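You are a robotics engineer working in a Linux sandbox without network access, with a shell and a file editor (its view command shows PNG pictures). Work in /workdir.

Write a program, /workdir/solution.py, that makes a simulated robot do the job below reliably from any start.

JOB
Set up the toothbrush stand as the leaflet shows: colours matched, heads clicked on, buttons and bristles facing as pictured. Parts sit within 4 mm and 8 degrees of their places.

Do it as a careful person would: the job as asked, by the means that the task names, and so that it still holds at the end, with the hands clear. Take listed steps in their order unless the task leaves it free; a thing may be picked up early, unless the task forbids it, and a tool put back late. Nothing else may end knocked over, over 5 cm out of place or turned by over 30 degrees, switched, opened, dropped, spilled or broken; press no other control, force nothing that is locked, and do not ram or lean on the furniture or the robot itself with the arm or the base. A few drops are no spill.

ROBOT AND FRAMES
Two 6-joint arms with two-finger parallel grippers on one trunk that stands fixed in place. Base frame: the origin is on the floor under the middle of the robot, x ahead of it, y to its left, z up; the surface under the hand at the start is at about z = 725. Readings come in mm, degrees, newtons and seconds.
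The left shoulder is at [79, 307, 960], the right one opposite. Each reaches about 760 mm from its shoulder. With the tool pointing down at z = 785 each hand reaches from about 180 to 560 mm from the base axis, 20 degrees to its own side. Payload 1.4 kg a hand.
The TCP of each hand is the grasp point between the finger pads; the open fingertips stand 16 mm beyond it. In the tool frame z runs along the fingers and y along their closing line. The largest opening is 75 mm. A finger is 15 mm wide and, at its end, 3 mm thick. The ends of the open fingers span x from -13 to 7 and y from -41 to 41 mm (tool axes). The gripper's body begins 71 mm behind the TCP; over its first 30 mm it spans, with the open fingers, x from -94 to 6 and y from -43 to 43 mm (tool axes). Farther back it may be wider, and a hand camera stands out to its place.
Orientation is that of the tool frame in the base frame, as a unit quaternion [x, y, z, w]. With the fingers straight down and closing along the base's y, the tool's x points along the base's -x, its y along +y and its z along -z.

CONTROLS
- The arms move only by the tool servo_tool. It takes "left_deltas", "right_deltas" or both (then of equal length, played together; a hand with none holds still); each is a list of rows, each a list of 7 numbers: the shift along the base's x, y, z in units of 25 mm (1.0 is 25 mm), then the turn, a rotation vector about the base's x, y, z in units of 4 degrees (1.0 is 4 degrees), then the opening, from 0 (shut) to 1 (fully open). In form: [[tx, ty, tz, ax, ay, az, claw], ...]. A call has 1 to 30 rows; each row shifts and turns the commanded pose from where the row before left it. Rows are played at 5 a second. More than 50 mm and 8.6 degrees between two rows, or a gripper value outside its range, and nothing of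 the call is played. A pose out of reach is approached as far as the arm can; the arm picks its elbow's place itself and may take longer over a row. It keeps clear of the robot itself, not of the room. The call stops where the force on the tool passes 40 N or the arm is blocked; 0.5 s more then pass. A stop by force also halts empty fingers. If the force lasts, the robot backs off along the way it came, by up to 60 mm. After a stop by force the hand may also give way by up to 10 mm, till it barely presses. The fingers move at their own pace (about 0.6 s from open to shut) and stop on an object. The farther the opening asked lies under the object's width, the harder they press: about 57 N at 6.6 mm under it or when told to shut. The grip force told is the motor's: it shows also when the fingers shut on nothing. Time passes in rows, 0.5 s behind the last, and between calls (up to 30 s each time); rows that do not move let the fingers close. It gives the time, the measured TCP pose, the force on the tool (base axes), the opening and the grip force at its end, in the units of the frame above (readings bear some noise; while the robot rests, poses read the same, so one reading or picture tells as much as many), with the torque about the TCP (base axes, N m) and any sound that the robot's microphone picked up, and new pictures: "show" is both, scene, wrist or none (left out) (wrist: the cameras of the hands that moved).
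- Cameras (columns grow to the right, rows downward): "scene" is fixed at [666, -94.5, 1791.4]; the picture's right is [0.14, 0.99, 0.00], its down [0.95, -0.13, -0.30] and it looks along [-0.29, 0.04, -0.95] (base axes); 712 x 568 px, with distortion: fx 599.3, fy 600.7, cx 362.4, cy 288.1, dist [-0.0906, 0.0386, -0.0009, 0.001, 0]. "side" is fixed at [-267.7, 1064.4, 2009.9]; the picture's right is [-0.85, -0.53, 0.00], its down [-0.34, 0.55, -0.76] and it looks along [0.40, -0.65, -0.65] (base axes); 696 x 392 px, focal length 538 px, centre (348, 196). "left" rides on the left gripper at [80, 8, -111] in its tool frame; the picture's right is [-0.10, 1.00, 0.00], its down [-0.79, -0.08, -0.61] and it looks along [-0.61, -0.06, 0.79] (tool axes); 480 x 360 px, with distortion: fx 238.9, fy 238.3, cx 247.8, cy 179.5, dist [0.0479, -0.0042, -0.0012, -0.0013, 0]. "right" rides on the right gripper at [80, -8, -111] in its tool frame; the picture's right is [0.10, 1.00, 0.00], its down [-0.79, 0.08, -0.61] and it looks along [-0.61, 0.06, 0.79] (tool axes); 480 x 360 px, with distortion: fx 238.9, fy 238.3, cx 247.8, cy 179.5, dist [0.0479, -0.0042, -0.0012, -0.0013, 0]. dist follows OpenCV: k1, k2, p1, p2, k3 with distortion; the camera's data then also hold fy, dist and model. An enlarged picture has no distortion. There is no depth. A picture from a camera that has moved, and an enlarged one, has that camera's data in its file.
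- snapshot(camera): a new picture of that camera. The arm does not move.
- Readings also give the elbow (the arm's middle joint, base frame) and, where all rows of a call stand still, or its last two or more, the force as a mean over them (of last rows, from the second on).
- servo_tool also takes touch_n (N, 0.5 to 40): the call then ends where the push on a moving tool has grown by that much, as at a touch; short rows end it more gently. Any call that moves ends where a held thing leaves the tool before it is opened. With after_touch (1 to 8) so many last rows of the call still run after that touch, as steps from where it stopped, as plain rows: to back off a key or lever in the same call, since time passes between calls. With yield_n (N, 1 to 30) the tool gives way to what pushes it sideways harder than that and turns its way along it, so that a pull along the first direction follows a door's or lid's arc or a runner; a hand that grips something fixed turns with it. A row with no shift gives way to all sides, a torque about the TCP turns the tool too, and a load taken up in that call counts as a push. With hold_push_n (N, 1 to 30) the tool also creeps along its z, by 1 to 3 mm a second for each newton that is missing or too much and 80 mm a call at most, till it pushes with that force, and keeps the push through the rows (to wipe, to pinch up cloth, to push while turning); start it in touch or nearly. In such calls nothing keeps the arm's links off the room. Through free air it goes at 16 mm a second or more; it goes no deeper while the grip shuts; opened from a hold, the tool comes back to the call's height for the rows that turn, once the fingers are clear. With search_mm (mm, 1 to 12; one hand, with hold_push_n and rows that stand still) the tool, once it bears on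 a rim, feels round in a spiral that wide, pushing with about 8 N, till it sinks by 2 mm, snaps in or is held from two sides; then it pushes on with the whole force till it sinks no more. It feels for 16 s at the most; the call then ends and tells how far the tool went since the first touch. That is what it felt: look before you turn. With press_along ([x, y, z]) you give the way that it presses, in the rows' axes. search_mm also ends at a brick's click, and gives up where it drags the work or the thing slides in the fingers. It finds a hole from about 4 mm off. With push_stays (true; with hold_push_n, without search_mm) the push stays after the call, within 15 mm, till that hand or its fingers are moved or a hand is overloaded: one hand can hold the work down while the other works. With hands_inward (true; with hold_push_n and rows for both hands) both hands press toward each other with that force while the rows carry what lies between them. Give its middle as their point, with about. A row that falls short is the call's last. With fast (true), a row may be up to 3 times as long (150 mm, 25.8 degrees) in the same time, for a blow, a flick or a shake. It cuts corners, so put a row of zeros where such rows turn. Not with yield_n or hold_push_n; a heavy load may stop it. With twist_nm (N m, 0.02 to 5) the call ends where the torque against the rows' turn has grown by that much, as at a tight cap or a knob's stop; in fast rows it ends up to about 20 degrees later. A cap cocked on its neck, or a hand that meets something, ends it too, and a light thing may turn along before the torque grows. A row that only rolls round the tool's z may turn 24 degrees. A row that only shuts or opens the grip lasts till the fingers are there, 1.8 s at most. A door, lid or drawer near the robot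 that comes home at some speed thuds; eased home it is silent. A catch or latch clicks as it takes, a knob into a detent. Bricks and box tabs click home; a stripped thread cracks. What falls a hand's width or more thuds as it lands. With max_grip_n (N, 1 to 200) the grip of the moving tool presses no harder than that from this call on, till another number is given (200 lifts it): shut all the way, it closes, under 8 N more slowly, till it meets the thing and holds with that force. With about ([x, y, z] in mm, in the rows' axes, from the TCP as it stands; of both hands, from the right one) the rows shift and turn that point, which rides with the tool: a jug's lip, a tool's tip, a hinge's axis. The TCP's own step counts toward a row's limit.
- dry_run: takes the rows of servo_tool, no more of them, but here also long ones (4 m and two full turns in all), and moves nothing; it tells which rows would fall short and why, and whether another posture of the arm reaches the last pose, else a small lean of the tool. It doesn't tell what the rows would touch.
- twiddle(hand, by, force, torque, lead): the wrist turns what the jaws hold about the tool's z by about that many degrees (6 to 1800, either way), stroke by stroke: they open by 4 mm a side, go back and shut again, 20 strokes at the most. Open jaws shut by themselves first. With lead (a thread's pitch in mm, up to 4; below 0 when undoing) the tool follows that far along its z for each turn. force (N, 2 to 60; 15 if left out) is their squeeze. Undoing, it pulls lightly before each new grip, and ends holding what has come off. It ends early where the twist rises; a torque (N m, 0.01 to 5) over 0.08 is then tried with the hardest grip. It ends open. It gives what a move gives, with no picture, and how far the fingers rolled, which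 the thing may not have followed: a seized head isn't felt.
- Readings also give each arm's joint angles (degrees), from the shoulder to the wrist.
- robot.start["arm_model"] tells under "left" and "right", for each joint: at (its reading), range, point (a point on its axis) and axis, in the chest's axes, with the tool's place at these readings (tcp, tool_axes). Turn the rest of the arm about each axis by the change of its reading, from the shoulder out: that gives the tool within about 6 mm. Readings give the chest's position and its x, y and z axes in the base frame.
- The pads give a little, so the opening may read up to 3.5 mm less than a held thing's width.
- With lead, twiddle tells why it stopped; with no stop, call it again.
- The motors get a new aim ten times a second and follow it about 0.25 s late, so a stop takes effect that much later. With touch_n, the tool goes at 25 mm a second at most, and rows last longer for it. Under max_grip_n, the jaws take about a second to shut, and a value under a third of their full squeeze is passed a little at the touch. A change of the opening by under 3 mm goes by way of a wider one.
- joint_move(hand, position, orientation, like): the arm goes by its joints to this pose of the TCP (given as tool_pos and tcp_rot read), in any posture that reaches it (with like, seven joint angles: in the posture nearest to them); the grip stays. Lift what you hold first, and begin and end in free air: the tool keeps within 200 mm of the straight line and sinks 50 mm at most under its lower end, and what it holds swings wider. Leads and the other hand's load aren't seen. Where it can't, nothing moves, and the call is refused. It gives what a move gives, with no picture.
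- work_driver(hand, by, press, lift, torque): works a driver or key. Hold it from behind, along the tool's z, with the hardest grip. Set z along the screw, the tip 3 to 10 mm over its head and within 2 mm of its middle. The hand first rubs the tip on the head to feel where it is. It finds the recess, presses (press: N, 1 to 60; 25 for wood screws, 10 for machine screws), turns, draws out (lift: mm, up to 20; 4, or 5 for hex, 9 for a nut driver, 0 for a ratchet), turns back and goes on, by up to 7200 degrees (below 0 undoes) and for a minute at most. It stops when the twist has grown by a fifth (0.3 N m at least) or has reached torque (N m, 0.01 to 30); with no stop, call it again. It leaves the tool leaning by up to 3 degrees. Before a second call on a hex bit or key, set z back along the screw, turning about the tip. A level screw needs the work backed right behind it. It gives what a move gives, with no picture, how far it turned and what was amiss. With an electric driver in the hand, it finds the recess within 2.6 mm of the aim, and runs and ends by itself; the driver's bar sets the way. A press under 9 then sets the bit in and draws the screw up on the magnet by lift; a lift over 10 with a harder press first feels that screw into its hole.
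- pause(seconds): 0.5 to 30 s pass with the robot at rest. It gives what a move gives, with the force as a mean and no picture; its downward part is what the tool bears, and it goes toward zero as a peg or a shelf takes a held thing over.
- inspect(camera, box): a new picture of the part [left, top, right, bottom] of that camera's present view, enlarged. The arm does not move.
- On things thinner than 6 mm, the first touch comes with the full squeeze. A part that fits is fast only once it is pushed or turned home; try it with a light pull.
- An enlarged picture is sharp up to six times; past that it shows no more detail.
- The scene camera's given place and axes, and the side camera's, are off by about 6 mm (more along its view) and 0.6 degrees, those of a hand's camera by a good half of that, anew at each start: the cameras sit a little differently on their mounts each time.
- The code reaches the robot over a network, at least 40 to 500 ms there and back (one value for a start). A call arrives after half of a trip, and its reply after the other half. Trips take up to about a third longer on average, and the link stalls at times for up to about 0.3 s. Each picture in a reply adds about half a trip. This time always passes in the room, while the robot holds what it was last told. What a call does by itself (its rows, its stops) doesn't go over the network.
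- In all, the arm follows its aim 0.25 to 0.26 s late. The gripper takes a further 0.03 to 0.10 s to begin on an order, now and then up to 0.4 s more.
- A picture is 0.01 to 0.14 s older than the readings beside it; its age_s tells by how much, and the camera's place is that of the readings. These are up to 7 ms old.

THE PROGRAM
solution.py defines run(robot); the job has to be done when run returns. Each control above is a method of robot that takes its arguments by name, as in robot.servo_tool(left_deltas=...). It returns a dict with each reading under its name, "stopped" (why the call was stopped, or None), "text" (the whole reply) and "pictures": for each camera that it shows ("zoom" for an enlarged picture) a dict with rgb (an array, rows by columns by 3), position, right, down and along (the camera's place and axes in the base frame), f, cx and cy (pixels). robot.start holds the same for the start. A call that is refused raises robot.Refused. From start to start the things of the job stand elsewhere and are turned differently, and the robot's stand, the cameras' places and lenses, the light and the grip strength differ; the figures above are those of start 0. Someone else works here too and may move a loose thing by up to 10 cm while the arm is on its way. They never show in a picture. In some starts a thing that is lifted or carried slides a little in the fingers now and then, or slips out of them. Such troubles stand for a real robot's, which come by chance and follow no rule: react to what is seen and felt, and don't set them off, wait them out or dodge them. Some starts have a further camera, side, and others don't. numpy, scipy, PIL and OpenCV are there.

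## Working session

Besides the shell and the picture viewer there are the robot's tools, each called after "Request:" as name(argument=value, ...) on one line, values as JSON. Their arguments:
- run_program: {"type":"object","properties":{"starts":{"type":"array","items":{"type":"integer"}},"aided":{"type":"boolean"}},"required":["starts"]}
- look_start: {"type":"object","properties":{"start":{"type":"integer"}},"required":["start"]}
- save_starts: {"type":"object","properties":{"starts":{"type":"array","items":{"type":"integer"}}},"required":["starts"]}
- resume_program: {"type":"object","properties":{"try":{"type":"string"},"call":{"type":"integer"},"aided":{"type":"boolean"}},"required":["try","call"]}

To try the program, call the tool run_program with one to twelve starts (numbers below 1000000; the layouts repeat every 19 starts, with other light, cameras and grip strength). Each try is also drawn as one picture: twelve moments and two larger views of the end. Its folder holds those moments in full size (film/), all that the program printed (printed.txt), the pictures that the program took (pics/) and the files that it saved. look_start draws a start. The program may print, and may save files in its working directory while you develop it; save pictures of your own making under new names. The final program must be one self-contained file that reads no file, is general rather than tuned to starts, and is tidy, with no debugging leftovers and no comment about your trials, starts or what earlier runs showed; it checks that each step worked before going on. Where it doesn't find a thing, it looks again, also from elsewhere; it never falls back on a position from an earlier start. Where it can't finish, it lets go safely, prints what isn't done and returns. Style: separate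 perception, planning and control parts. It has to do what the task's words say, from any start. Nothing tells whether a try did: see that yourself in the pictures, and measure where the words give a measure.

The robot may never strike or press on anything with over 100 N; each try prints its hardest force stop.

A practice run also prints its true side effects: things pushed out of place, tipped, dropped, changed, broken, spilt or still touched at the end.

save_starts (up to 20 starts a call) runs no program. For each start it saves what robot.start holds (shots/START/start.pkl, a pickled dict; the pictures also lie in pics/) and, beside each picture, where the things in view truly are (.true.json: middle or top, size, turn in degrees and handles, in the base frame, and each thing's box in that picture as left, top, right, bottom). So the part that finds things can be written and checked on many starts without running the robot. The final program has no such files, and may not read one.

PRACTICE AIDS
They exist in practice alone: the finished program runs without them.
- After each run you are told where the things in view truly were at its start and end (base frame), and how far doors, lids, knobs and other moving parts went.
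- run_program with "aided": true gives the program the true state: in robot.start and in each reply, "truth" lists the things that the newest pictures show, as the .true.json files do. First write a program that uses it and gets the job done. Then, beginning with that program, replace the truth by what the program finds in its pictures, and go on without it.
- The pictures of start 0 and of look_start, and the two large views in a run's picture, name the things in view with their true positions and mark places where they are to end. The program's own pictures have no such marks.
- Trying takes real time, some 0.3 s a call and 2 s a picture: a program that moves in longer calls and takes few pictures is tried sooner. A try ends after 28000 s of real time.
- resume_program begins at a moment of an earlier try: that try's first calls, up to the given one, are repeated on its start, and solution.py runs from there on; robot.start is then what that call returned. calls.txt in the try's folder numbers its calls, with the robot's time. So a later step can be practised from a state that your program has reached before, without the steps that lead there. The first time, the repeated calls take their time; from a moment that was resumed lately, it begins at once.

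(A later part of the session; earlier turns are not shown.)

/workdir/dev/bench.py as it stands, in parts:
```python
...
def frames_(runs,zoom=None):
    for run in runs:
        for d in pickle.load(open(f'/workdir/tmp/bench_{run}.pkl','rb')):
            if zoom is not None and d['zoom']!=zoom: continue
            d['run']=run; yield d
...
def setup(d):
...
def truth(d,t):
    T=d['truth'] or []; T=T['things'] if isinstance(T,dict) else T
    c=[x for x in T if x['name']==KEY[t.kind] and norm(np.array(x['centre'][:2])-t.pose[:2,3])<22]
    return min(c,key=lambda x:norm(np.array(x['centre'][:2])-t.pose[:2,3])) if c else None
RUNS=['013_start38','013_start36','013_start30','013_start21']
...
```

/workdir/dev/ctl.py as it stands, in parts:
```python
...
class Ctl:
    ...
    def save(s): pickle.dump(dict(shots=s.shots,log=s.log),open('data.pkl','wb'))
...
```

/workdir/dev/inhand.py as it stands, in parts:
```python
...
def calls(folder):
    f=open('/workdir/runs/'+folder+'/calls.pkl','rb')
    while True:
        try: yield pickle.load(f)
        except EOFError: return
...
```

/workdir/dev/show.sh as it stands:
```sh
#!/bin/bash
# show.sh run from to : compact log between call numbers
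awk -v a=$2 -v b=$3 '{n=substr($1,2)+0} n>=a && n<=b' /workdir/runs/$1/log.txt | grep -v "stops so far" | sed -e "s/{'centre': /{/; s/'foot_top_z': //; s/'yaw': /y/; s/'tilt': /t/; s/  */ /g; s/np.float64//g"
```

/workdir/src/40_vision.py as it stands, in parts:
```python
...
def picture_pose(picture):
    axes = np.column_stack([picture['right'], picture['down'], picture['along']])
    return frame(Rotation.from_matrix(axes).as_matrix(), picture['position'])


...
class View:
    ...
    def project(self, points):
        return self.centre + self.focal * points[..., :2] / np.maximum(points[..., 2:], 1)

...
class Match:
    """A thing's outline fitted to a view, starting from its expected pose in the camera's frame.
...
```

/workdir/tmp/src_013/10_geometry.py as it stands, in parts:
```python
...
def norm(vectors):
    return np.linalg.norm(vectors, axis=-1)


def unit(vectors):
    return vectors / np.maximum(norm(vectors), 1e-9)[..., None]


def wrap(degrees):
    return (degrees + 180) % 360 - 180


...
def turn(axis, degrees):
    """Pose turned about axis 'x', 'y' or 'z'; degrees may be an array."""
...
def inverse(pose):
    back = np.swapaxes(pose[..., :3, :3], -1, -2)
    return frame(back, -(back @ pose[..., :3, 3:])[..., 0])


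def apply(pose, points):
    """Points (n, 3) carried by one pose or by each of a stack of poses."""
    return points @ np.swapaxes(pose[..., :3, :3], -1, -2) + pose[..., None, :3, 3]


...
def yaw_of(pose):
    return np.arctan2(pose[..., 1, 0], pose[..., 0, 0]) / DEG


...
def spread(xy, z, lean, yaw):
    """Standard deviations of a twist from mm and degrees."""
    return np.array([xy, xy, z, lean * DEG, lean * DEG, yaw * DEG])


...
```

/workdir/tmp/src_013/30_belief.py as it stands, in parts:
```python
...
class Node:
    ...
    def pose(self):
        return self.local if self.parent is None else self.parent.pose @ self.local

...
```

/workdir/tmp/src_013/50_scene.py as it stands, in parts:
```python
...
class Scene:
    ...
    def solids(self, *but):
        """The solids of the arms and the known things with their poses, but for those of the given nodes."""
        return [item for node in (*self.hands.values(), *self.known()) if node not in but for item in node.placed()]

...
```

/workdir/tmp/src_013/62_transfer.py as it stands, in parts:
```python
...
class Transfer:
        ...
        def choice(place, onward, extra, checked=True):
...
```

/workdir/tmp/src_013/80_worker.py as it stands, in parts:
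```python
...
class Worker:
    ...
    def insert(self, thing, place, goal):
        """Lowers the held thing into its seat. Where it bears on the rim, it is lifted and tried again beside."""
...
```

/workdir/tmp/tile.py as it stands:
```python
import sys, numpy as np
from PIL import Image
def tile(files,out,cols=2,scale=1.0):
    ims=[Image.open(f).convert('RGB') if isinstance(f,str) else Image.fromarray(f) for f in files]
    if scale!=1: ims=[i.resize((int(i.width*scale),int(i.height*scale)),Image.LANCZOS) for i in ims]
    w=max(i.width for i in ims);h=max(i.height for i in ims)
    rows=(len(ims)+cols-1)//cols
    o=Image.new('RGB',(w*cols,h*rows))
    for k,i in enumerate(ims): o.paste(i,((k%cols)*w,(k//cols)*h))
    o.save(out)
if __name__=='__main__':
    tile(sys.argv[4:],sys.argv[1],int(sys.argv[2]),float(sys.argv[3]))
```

```bash
cd /workdir; ls runs/013_start30/film; dev/show.sh 013_start30 324 345 | cut -c1-220; python3 - <<'E'
import pickle
f=open('/workdir/runs/013_start30/calls.pkl','rb'); n=0
while True:
    try: name,k,r=pickle.load(f)
    except EOFError: break
    if n in (335,336,337,338,350,354):
        T=r.get('truth') or []
        T=T['things'] if isinstance(T,dict) else T
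        print(n,name,r.get('clock'),[ (t['centre'],t['yaw'],t['tilt']) for t in T if t['name']=='brush head'], r.get('right_tool_pos'), r.get('right_width'))
        if n==336: print(r['text'][:600])
    n+=1
    if n>360: break
E
```

```text
00_0s.png
01_128s.png
02_316s.png
03_678s.png
04_793s.png
05_890s.png
06_988s.png
07_1038s.png
08_1100s.png
09_1164s.png
10_1261s.png
11_1420s.png
[324 578s] see scene stan:199/0.97/0 disp:98/0.94/0 rack:59/0.95/1 orhand:51/0.92/0 puhand:47/0.98/0 grhand:44/0.95/0 hold:115/1.00/3 beak:30/0.93/0 fihead:46/0.91/1 sehead:28/0.71/1w thhead:21/0.86/0
[324 578s] PLAN second head 1.1 right hd11 t30 at[ 554. -202. 757.] 0s
[324 578s] way right 42 4.2s
[327 593s] see right beak:69/0.99/1 rack:43/1.00/6 stan:37/0.86/2 thhead:101/0.82/2 sehead:93/0.82/0
[329 597s] see right rack:72/1.00/1 beak:39/1.00/10 thhead:122/0.81/1 sehead:114/0.87/2 stan:8/0.25/1 -
[330 597s] see right z sehead:257/0.85/1 thhead:221/0.94/0 rack:28/1.00/4
[330 597s] aligned [0.2 0.6 1.1] [-0. 0.2 -0.1] 
[332 600s] see right z sehead:227/0.51/6w - thhead:180/0.80/0w rack:25/1.00/0
[332 600s] aligned [0.8 0.4 0.6] [ 0. -0.1 -0.1] 
[333 601s] gripped second head w 12.6 in hand [-0.2 -0.5 1.2]
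[335 604s] see right z sehead:212/0.47/3w - thhead:182/0.85/0 rack:29/1.00/0
[335 604s] lifted hd90 t30 at[ 0. -2. 23.] plan hd90 t30 at[-0. -3. 24.] {[549.0, -202.0, 793.0], y-83.0, t1, [758.0, 829.0]}
[335 604s] set 0.7 ('orange handle', 'hd100 t30 at[434. 48. 891.]') 0s
[336 609s] !! stopped in row 19 (right hand): the held thing left the tool; the commanded pose is now the measured one ['stopped in row 19 (right hand): the held thing left the tool; the commanded pose is now the measure
[336 609s] TROUBLE in approach : stopped in row 19 (right hand): the held thing left the tool; the commanded pose is now the measured one
[336 609s] Trying again: stopped in row 19 (right hand): the held thing left the tool; the commanded pose is now the measured one.
[338 610s] see scene stan:198/0.97/0 disp:98/0.95/0 rack:52/0.96/0 orhand:51/0.88/0 puhand:47/0.96/0 grhand:45/0.93/0 hold:115/1.00/3 beak:30/0.93/0 fihead:48/0.96/0
[344 633s] see left stan:161/0.97/0 disp:95/0.94/1 rack:66/0.98/5 orhand:41/0.93/1 grhand:34/0.97/1 beak:34/1.00/1 fihead:63/0.81/1w hold:62/1.00/3 puhand:11/0.82/0w - thhead:32/0.78/0w orring:8/0.62/0 -
[345 633s] see right stan:148/0.96/0 rack:115/1.00/2 disp:65/0.98/1 beak:55/0.89/2 orhand:52/0.88/1 puhand:50/0.96/1 grhand:46/0.98/0 hold:85/0.99/4 fihead:59/0.78/1 thhead:40/0.78/0 orring:8/1.00/0 -
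335 inspect None [([375.0, 35.0, 903.0], 15.0, 0), ([549.0, -202.0, 793.0], -83.0, 1), ([556.0, -251.0, 768.0], -81.0, 0)] None None
336 servo_tool 608.8 [([375.0, 35.0, 903.0], 15.0, 0), ([502.0, -115.0, 732.0], 88.0, 91), ([556.0, -251.0, 768.0], -81.0, 0)] [521.6, -93.2, 843.3] 0.0
clock: 608.8
left_tool_pos: [188.6, 98.0, 851.5]
left_tcp_rot: [0.148, 0.937, -0.071, 0.308]
left_force: [-0.9, -0.5, -0.1]
left_moment: [0.0, -0.04, -0.03]
left_width: 75.0
left_gripper_force: 0.1
left_joint angles: [68.3, -17.3, 0.0, 153.6, 16.4, 115.8, 44.1]
left_elbow: [38.8, 353.7, 1209.6]
right_tool_pos: [521.6, -93.2, 843.3]
right_tcp_rot: [-0.395, 0.899, 0.1, 0.162]
right_force: [-0.3, -0.4, 0.2]
right_moment: [0.01, 0.02, -0.02]
right_width: 0.0
right_gripper_force: 44.9
right_joint angles: [22.2, 49.1, 0.0, 65.8, 46.5, 78.2, -23.3]
right_elbow: [260.5, -217.7, 1133.3]
right joints al
337 servo_tool 609.6 [([375.0, 35.0, 903.0], 15.0, 0), ([502.0, -115.0, 732.0], 88.0, 91), ([556.0, -251.0, 768.0], -81.0, 0)] [521.7, -93.2, 843.4] 0.0
338 snapshot None [([375.0, 35.0, 903.0], 15.0, 0), ([502.0, -115.0, 732.0], 88.0, 91), ([556.0, -251.0, 768.0], -81.0, 0)] None None
350 snapshot None [([375.0, 35.0, 903.0], 15.0, 0), ([502.0, -115.0, 732.0], 88.0, 91), ([556.0, -251.0, 768.0], -81.0, 0)] None None
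354 snapshot None [([375.0, 35.0, 903.0], 15.0, 0), ([502.0, -115.0, 732.0], 88.0, 91), ([556.0, -251.0, 768.0], -81.0, 0)] None None
```

View /workdir/runs/013_start30/film.png

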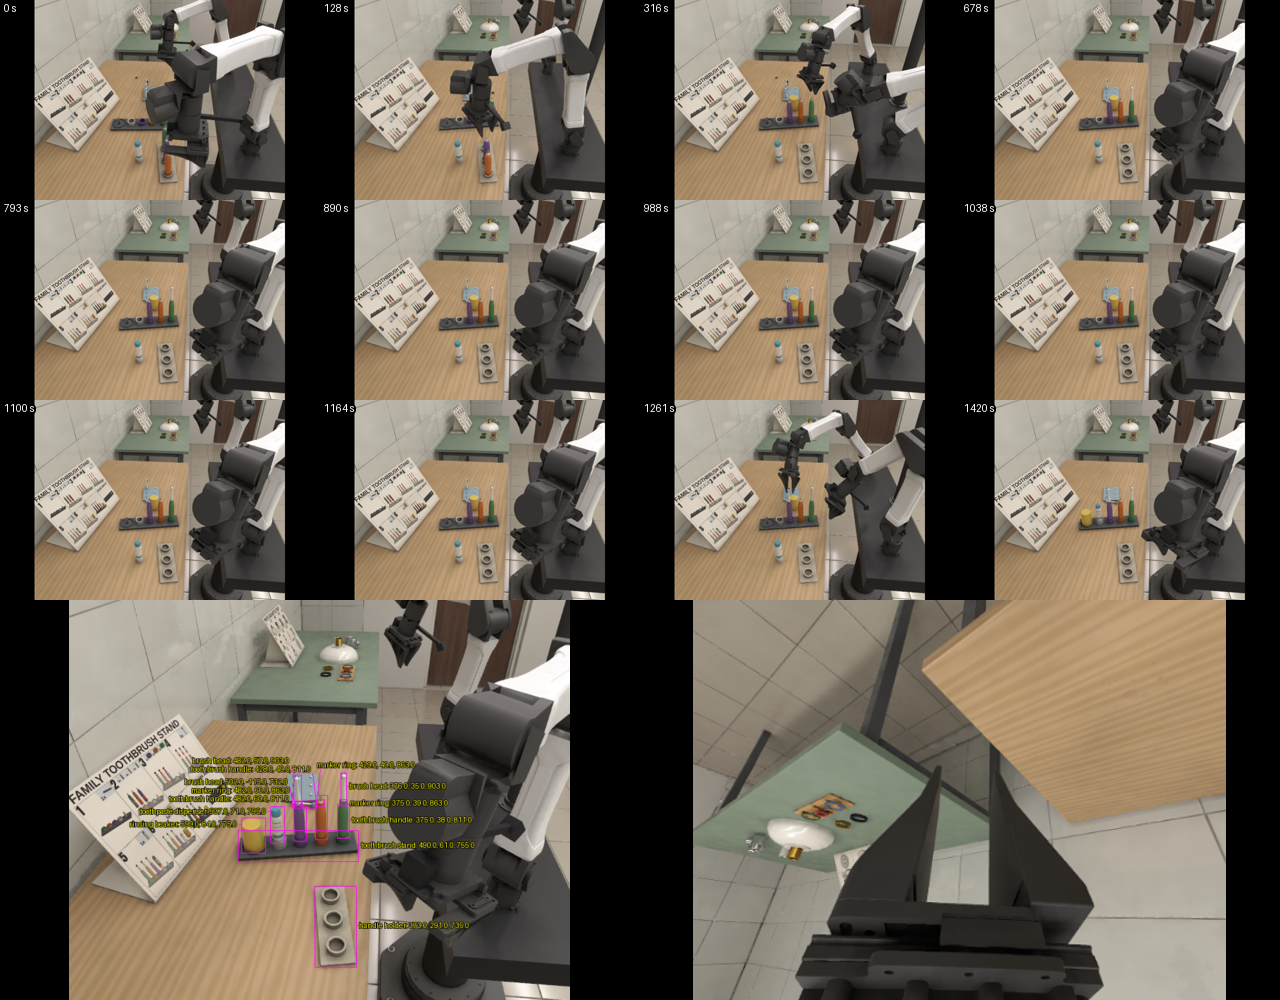

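```bash
cd /workdir; tail -n 5 runs/013_start21/printed.txt; grep -il "side effect\|out of place" runs/*/*.txt | head; cat > /tmp/beam.py <<'E'
import sys; sys.path.insert(0,'/workdir/dev')
from load import *
st=pickle.load(open('/workdir/shots/0/start.pkl','rb'))
def ray(cam,px):
    p=st['pictures'][cam]; P=picture_pose(p)
    K=np.array([[p['f'],0,p['cx']],[0,p.get('fy',p['f']),p['cy']],[0,0,1]])
    u=cv2.undistortPoints(np.array([[px]],float),K,np.array(p.get('dist') or [0]*5,float))[0,0]
    return P[:3,3],P[:3,:3]@np.r_[u,1]
for z in (930,940,950,960):
    out=[]
    for px in ((137,189),(611,132),(585,26),(140,206),(607,149)):
        o,r=ray('scene',px); out.append((o+r*(z-o[2])/r[2]).round())
    print(z,out)
E
python3 /tmp/beam.py
```

```text
Trying again: the orange ring is not to be found.
Trying again: the orange ring is not to be found.
Trying again: the orange ring is not to be found.
Trying again: the orange ring is not to be found.
Not done: ['green ring', 'orange ring', 'second head', 'dispenser', 'beaker']Traceback (most recent call last):
  File "/tmp/beam.py", line 12, in <module>
    o,r=ray('scene',px); out.append((o+r*(z-o[2])/r[2]).round())
        ~~~^^^^^^^^^^^^
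  File "/tmp/beam.py", line 7, in ray
    u=cv2.undistortPoints(np.array([[px]],float),K,np.array(p.get('dist') or [0]*5,float))[0,0]
                                                            ^^^^^^^^^^^^^^^^^^^^^^
ValueError: The truth value of an array with more than one element is ambiguous. Use a.any() or a.all()
```

View /workdir/start0/pics/000_side.png

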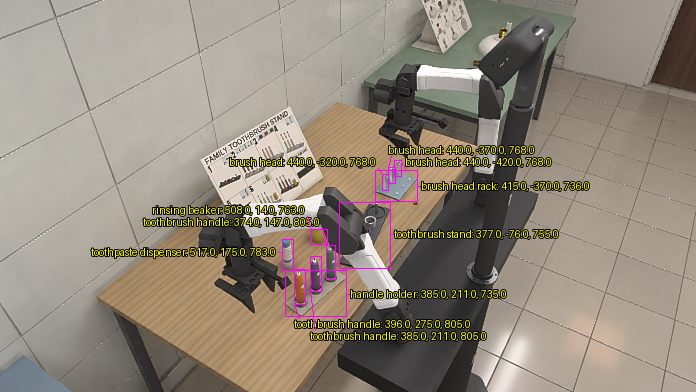

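```bash
cd /workdir; sed -i "s/np.array(p.get('dist') or \[0\]\*5,float)/np.array(p['dist'] if p.get('dist') is not None else [0]*5,float)/" /tmp/beam.py; sed -i 's/(930,940,950,960)/(850,870,890,900,910)/' /tmp/beam.py; cat >> /tmp/beam.py <<'E'
def tri(a,b):
    (o1,r1),(o2,r2)=ray('scene',a),ray('side',b)
    t=np.linalg.lstsq(np.c_[r1,-r2],o2-o1,rcond=None)[0]; print((o1+t[0]*r1).round(),(o2+t[1]*r2).round())
tri((611,132),(337,351)); tri((360,66),(483,273)); tri((607,149),(340,368))
E
python3 /tmp/beam.py
```

```text
850 [array([ 141., -422.,  850.]), array([145., 437., 850.]), array([-94., 452., 850.]), array([ 175., -417.,  850.]), array([178., 420., 850.])]
870 [array([ 152., -415.,  870.]), array([156., 425., 870.]), array([-78., 440., 870.]), array([ 185., -411.,  870.]), array([188., 409., 870.])]
890 [array([ 163., -408.,  890.]), array([167., 414., 890.]), array([-62., 429., 890.]), array([ 196., -404.,  890.]), array([199., 398., 890.])]
900 [array([ 169., -405.,  900.]), array([172., 408., 900.]), array([-54., 423., 900.]), array([ 201., -400.,  900.]), array([204., 392., 900.])]
910 [array([ 174., -401.,  910.]), array([178., 403., 910.]), array([-46., 417., 910.]), array([ 206., -397.,  910.]), array([209., 387., 910.])]
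[150. 431. 860.] [154. 434. 860.]
[-55.   2. 852.] [-57.  -1. 854.]
[152. 447. 800.] [143. 439. 801.]
```

```bash
cd /workdir; cat dev/yawtest.py dev/dump.py dev/bench.py; ls -la tmp/*.pkl
```

```text
from bench import *
kind=sys.argv[1]; out=[]; rng=np.random.default_rng(0)
for d in frames_(RUNS):
    v,back,nodes,others=setup(d)
    for t in nodes:
        if t.kind!=kind or not (tr:=truth(d,t)) or not t.faced: continue
        P=t.pose@turn('z',wrap(tr['yaw']-yaw_of(t.pose))); cam=apply(inverse(P),d['cam'][None,:3,3])[0]-t.solids[-1].centre
        m=Match(v,t.shape,back@P@turn('z',(e0:=rng.choice([-7,7]))),np.diag(spread(1,1,.7,7)**2),others(t))
        if m.count<25 or m.support<.75: continue
        sd=np.sqrt(np.linalg.inv(m.information+np.diag(spread(1,1,.7,7)**-2))[5,5])/DEG
        mk=m.outline.owner==len(t.solids)-1
        out.append((np.arccos(-unit(cam)[1])/DEG if kind=='handle' else np.arcsin(abs(unit(cam)[0]))/DEG,np.arctan2(cam[0],-cam[1])/DEG,v.focal/norm(cam),e0+m.twist[5]/DEG,sd,d['zoom'],t.par in HANDS,mk.sum(),m.found[mk].sum(),d['n'],int(d['run'][-2:]),d['name'] in HANDS))
a=np.array(out); np.save(f'/workdir/tmp/yaw_{kind}.npy',a)
for z in (0,1):
  for lo,hi in ((0,20),(20,35),(35,50),(50,65),(65,80),(80,100),(100,180)):
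    k=(a[:,0]>=lo)&(a[:,0]<hi)&(a[:,5]==z)&(a[:,4]<4)
    if k.any(): print(kind,'zoom',z,lo,hi,k.sum(),'of',((a[:,0]>=lo)&(a[:,0]<hi)&(a[:,5]==z)).sum(),'err*side',np.percentile(a[k,3]*np.sign(a[k,1]),(2,16,50,84,98)).round(1),'sd',np.median(a[k,4]).round(1),'rms z',np.sqrt(np.mean((a[k,3]/a[k,4])**2)).round(1))
"dump.py run lastcall: the scene's state after each picture, for the bench"
from tracer import *
run_,last=sys.argv[1],int(sys.argv[2])
os.makedirs('/workdir/tmp/replay_'+run_,exist_ok=True); os.chdir('/workdir/tmp/replay_'+run_)
robot=begin(Replay('/workdir/runs/'+run_)); G.draw=False
see=S.Scene.see; out=[]
def g(sc,name,picture,enlarged=False,**k):
    if robot.n>last: raise Replay.End('done')
    v=see(sc,name,picture,enlarged,**k)
    if v is not None and robot.n>0:
        out.append(dict(n=robot.n,name=name,zoom=enlarged,pic=dict(picture,rgb=cv2.imencode('.png',picture['rgb'])[1]),wood=sc.wood[name],cam=v.camera.pose,
          things={t.name:(t.kind,t.label,t.pose,t.faced,t.parent.name if t.parent else None) for t in sc.known()},
          hands={h.name:(h.errors,h.reading,h.opening) for h in sc.hands.values()},truth=robot.last.get('truth')))
    return v
S.Scene.see=g
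try: S.run(robot)
except Replay.End as e: print(e)
pickle.dump(out,open(f'/workdir/tmp/bench_{run_}.pkl','wb')); print(len(out))
"bench.py [kinds]: matches on the dumped pictures, by kind"
from load import *
import collections
KEY={'stand':'toothbrush stand','holder':'handle holder','rack':'brush head rack','dispenser':'toothpaste dispenser','beaker':'rinsing beaker','handle':'toothbrush handle','ring':'marker ring','head':'brush head'}
def frames_(runs,zoom=None):
    for run in runs:
        for d in pickle.load(open(f'/workdir/tmp/bench_{run}.pkl','rb')):
            if zoom is not None and d['zoom']!=zoom: continue
            d['run']=run; yield d
_T={}
def setup(d):
    v=View(dict(d['pic'],rgb=cv2.imdecode(d['pic']['rgb'],1)),None,d['wood']); back=inverse(d['cam']); nodes=[]
    for n,(kind,label,pose,faced,par) in d['things'].items():
        t=_T.get(n) or _T.setdefault(n,Thing(kind,label)); t.local,t.faced,t.par=pose,faced,par; nodes.append(t)
    hands=[]
    for n,(e,r,o) in d['hands'].items():
        h=_T.get(n) or _T.setdefault(n,Hand(n,r)); h.errors,h.reading,h.opening=e,r,o; hands.append(h)
    others=lambda t:[(s,back@p) for x in nodes+hands if x is not t for s,p in x.placed()]
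    return v,back,nodes,others
def truth(d,t):
    T=d['truth'] or []; T=T['things'] if isinstance(T,dict) else T
    c=[x for x in T if x['name']==KEY[t.kind] and norm(np.array(x['centre'][:2])-t.pose[:2,3])<22]
    return min(c,key=lambda x:norm(np.array(x['centre'][:2])-t.pose[:2,3])) if c else None
RUNS=['013_start38','013_start36','013_start30','013_start21']
if __name__=='__main__':
    kinds=sys.argv[1].split(','); st=collections.defaultdict(list)
    for i,d in enumerate(frames_(RUNS)):
        if i%int((sys.argv+['1'])[2]): continue
        if not any(k in kinds for k,*_ in d['things'].values()): continue
        v,back,nodes,others=setup(d)
        for t in nodes:
            if t.kind not in kinds: continue
            m=Match(v,t.shape,back@t.pose,np.diag(spread(1,1,.7,6 if t.kind in('head','handle') else 1)**2),others(t))
            if m.count<20: continue
            tr=truth(d,t); e=wrap(yaw_of(t.pose@from_twist(m.twist))-tr['yaw']) if tr and not t.round else np.nan
            sd=np.sqrt(np.linalg.inv(m.information+np.diag(spread(1,1,.7,60)**-2))[5,5])/DEG
            st[t.kind,'held' if t.par in HANDS else '','zoom' if d['zoom'] else '',d['name'] in HANDS].append((m.support,m.count,e,sd,d['n'],int(d['run'][-2:])))
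    for k,a in sorted(st.items()):
        a=np.array(a); ok=(a[:,0]>.75)&(a[:,3]<3)&np.isfinite(a[:,2])
        print(k,len(a),'support',np.percentile(a[:,0],(10,25,50)).round(2),'count',np.median(a[:,1]),'yaw',ok.sum(),np.percentile(a[ok,2],(2,16,50,84,98)).round(1) if ok.any() else '',np.median(a[ok,3]).round(1) if ok.any() else '')
    pickle.dump(dict(st),open('/workdir/tmp/bench_out.pkl','wb'))
-rw-r--r-- 1 agent agent 53693765 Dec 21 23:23 tmp/bench_013_start21.pkl
-rw-r--r-- 1 agent agent 38936429 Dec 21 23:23 tmp/bench_013_start30.pkl
-rw-r--r-- 1 agent agent 44518620 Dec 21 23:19 tmp/bench_013_start36.pkl
-rw-r--r-- 1 agent agent 58297111 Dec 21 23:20 tmp/bench_013_start38.pkl
-rw-r--r-- 1 agent agent    62415 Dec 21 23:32 tmp/bench_out.pkl
-rw-r--r-- 1 agent agent   622805 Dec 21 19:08 tmp/poses.pkl
```

```bash
cd /workdir/dev; cat > yawtest2.py <<'E'
from bench import *
out=[]; rng=np.random.default_rng(0)
for d in frames_(RUNS,True):
    v,back,nodes,others=setup(d)
    for t in nodes:
        if t.kind!='head' or not (tr:=truth(d,t)) or not t.faced: continue
        P=t.pose@turn('z',wrap(tr['yaw']-yaw_of(t.pose))); cam=apply(inverse(P),d['cam'][None,:3,3])[0]-t.solids[-1].centre
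        m=Match(v,t.shape,back@P@turn('z',(e0:=rng.choice([-7,7]))),np.diag(spread(1,1,.7,7)**2),others(t))
        if m.count<25 or m.support<.75: continue
        sd=np.sqrt(np.linalg.inv(m.information+np.diag(spread(1,1,.7,7)**-2))[5,5])/DEG
        px=v.project(apply(back@P,t.solids[-1].centre[None]))[0]
        mk=m.outline.owner==3; disc=m.outline.owner==2
        out.append((d['n'],int(d['run'][-2:]),t.par in HANDS,np.arctan2(cam[0],-cam[1])/DEG,np.arcsin(unit(cam)[2])/DEG,v.focal/norm(cam),*(px/v.size),e0+m.twist[5]/DEG,sd,mk.sum(),m.found[mk].sum(),disc.sum(),m.found[disc].sum(),m.support))
a=np.array(out); np.save('/workdir/tmp/yaw2.npy',a)
a=a[(a[:,9]<3)]
for r in a[np.argsort(np.abs(a[:,3]))]: print(' '.join(f'{x:6.1f}' for x in r))
E
python3 yawtest2.py | awk 'NR%2==0' | head -120
```

```text
 380.0   21.0    0.0    1.2   28.7    4.8    0.5    0.7   -2.1    2.2   30.0   29.0    0.0    0.0    1.0
 391.0   21.0    0.0    2.0   18.3    4.9    0.5    0.8   -0.8    2.1   35.0   34.0    0.0    0.0    1.0
 387.0   21.0    0.0    2.3   31.6    4.9    0.5    0.7   -0.6    1.7   62.0   61.0   27.0   17.0    1.0
 378.0   38.0    0.0    2.3   46.6    5.5    0.5    0.7    1.9    2.3   68.0   62.0   36.0   16.0    0.9
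 312.0   38.0    1.0   -2.6   20.1    4.9    0.5    0.8   -2.0    3.0   25.0   25.0   21.0   19.0    0.9
 352.0   21.0    0.0    2.8   31.9    4.9    0.5    0.7    0.9    1.7   62.0   60.0   28.0   19.0    1.0
 280.0   36.0    0.0    3.5   20.0    5.0    0.5    0.8    0.4    1.7   65.0   65.0   34.0   28.0    1.0
 243.0   38.0    0.0    3.6   20.0    4.9    0.5    0.8    0.1    1.6   63.0   63.0   32.0   23.0    0.9
 339.0   38.0    0.0   -4.0   33.2    4.9    0.5    0.7    0.4    1.7   61.0   61.0   19.0    6.0    0.9
 313.0   36.0    0.0    4.4   19.4    5.0    0.5    0.8   -0.5    1.7   64.0   64.0   33.0   29.0    1.0
 330.0   30.0    0.0    4.5   20.1    4.6    0.5    0.8   -0.3    1.7   50.0   50.0   14.0    8.0    1.0
 201.0   36.0    0.0   -4.9   20.7    5.1    0.5    0.8   -0.2    1.7   65.0   65.0   34.0   30.0    1.0
 300.0   30.0    0.0   -6.1   18.3    5.0    0.5    0.8    1.3    1.9   53.0   52.0    3.0    1.0    1.0
 298.0   30.0    0.0   -7.1   18.2    5.0    0.5    0.8    1.1    1.8   56.0   55.0    4.0    3.0    1.0
 322.0   21.0    0.0   11.5    6.9    4.5    0.5    0.8   -0.8    2.3   52.0   47.0    5.0    5.0    0.9
 278.0   36.0    0.0  -20.9   31.6    4.7   -0.0    0.7   -6.9    2.8   17.0   17.0   21.0    6.0    0.9
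 303.0   30.0    0.0  -31.9   26.7    4.1    0.1    0.5   13.3    2.9   26.0   21.0   35.0   18.0    0.9
 158.0   30.0    0.0  -61.6   12.1    2.3    0.6    0.2    0.5    2.9    9.0    7.0   17.0   10.0    0.9
 223.0   38.0    0.0  -67.3   12.3    2.2    0.1    0.3   -2.7    2.6   36.0   30.0   17.0   11.0    0.9
 217.0   38.0    0.0  -67.3   12.3    2.2    0.1    0.3   -2.8    2.7   36.0   29.0   17.0   11.0    0.9
 217.0   38.0    0.0  -69.1   11.8    2.1    0.0    0.4   -4.1    2.9   14.0   14.0   16.0   10.0    1.0
 226.0   38.0    0.0  -69.1   11.8    2.1    0.0    0.4   -3.8    2.8   16.0   16.0   16.0    9.0    1.0
 214.0   38.0    0.0  -69.2   12.0    2.0    0.0    0.4   -7.6    2.8   18.0   18.0   17.0   11.0    1.0
```

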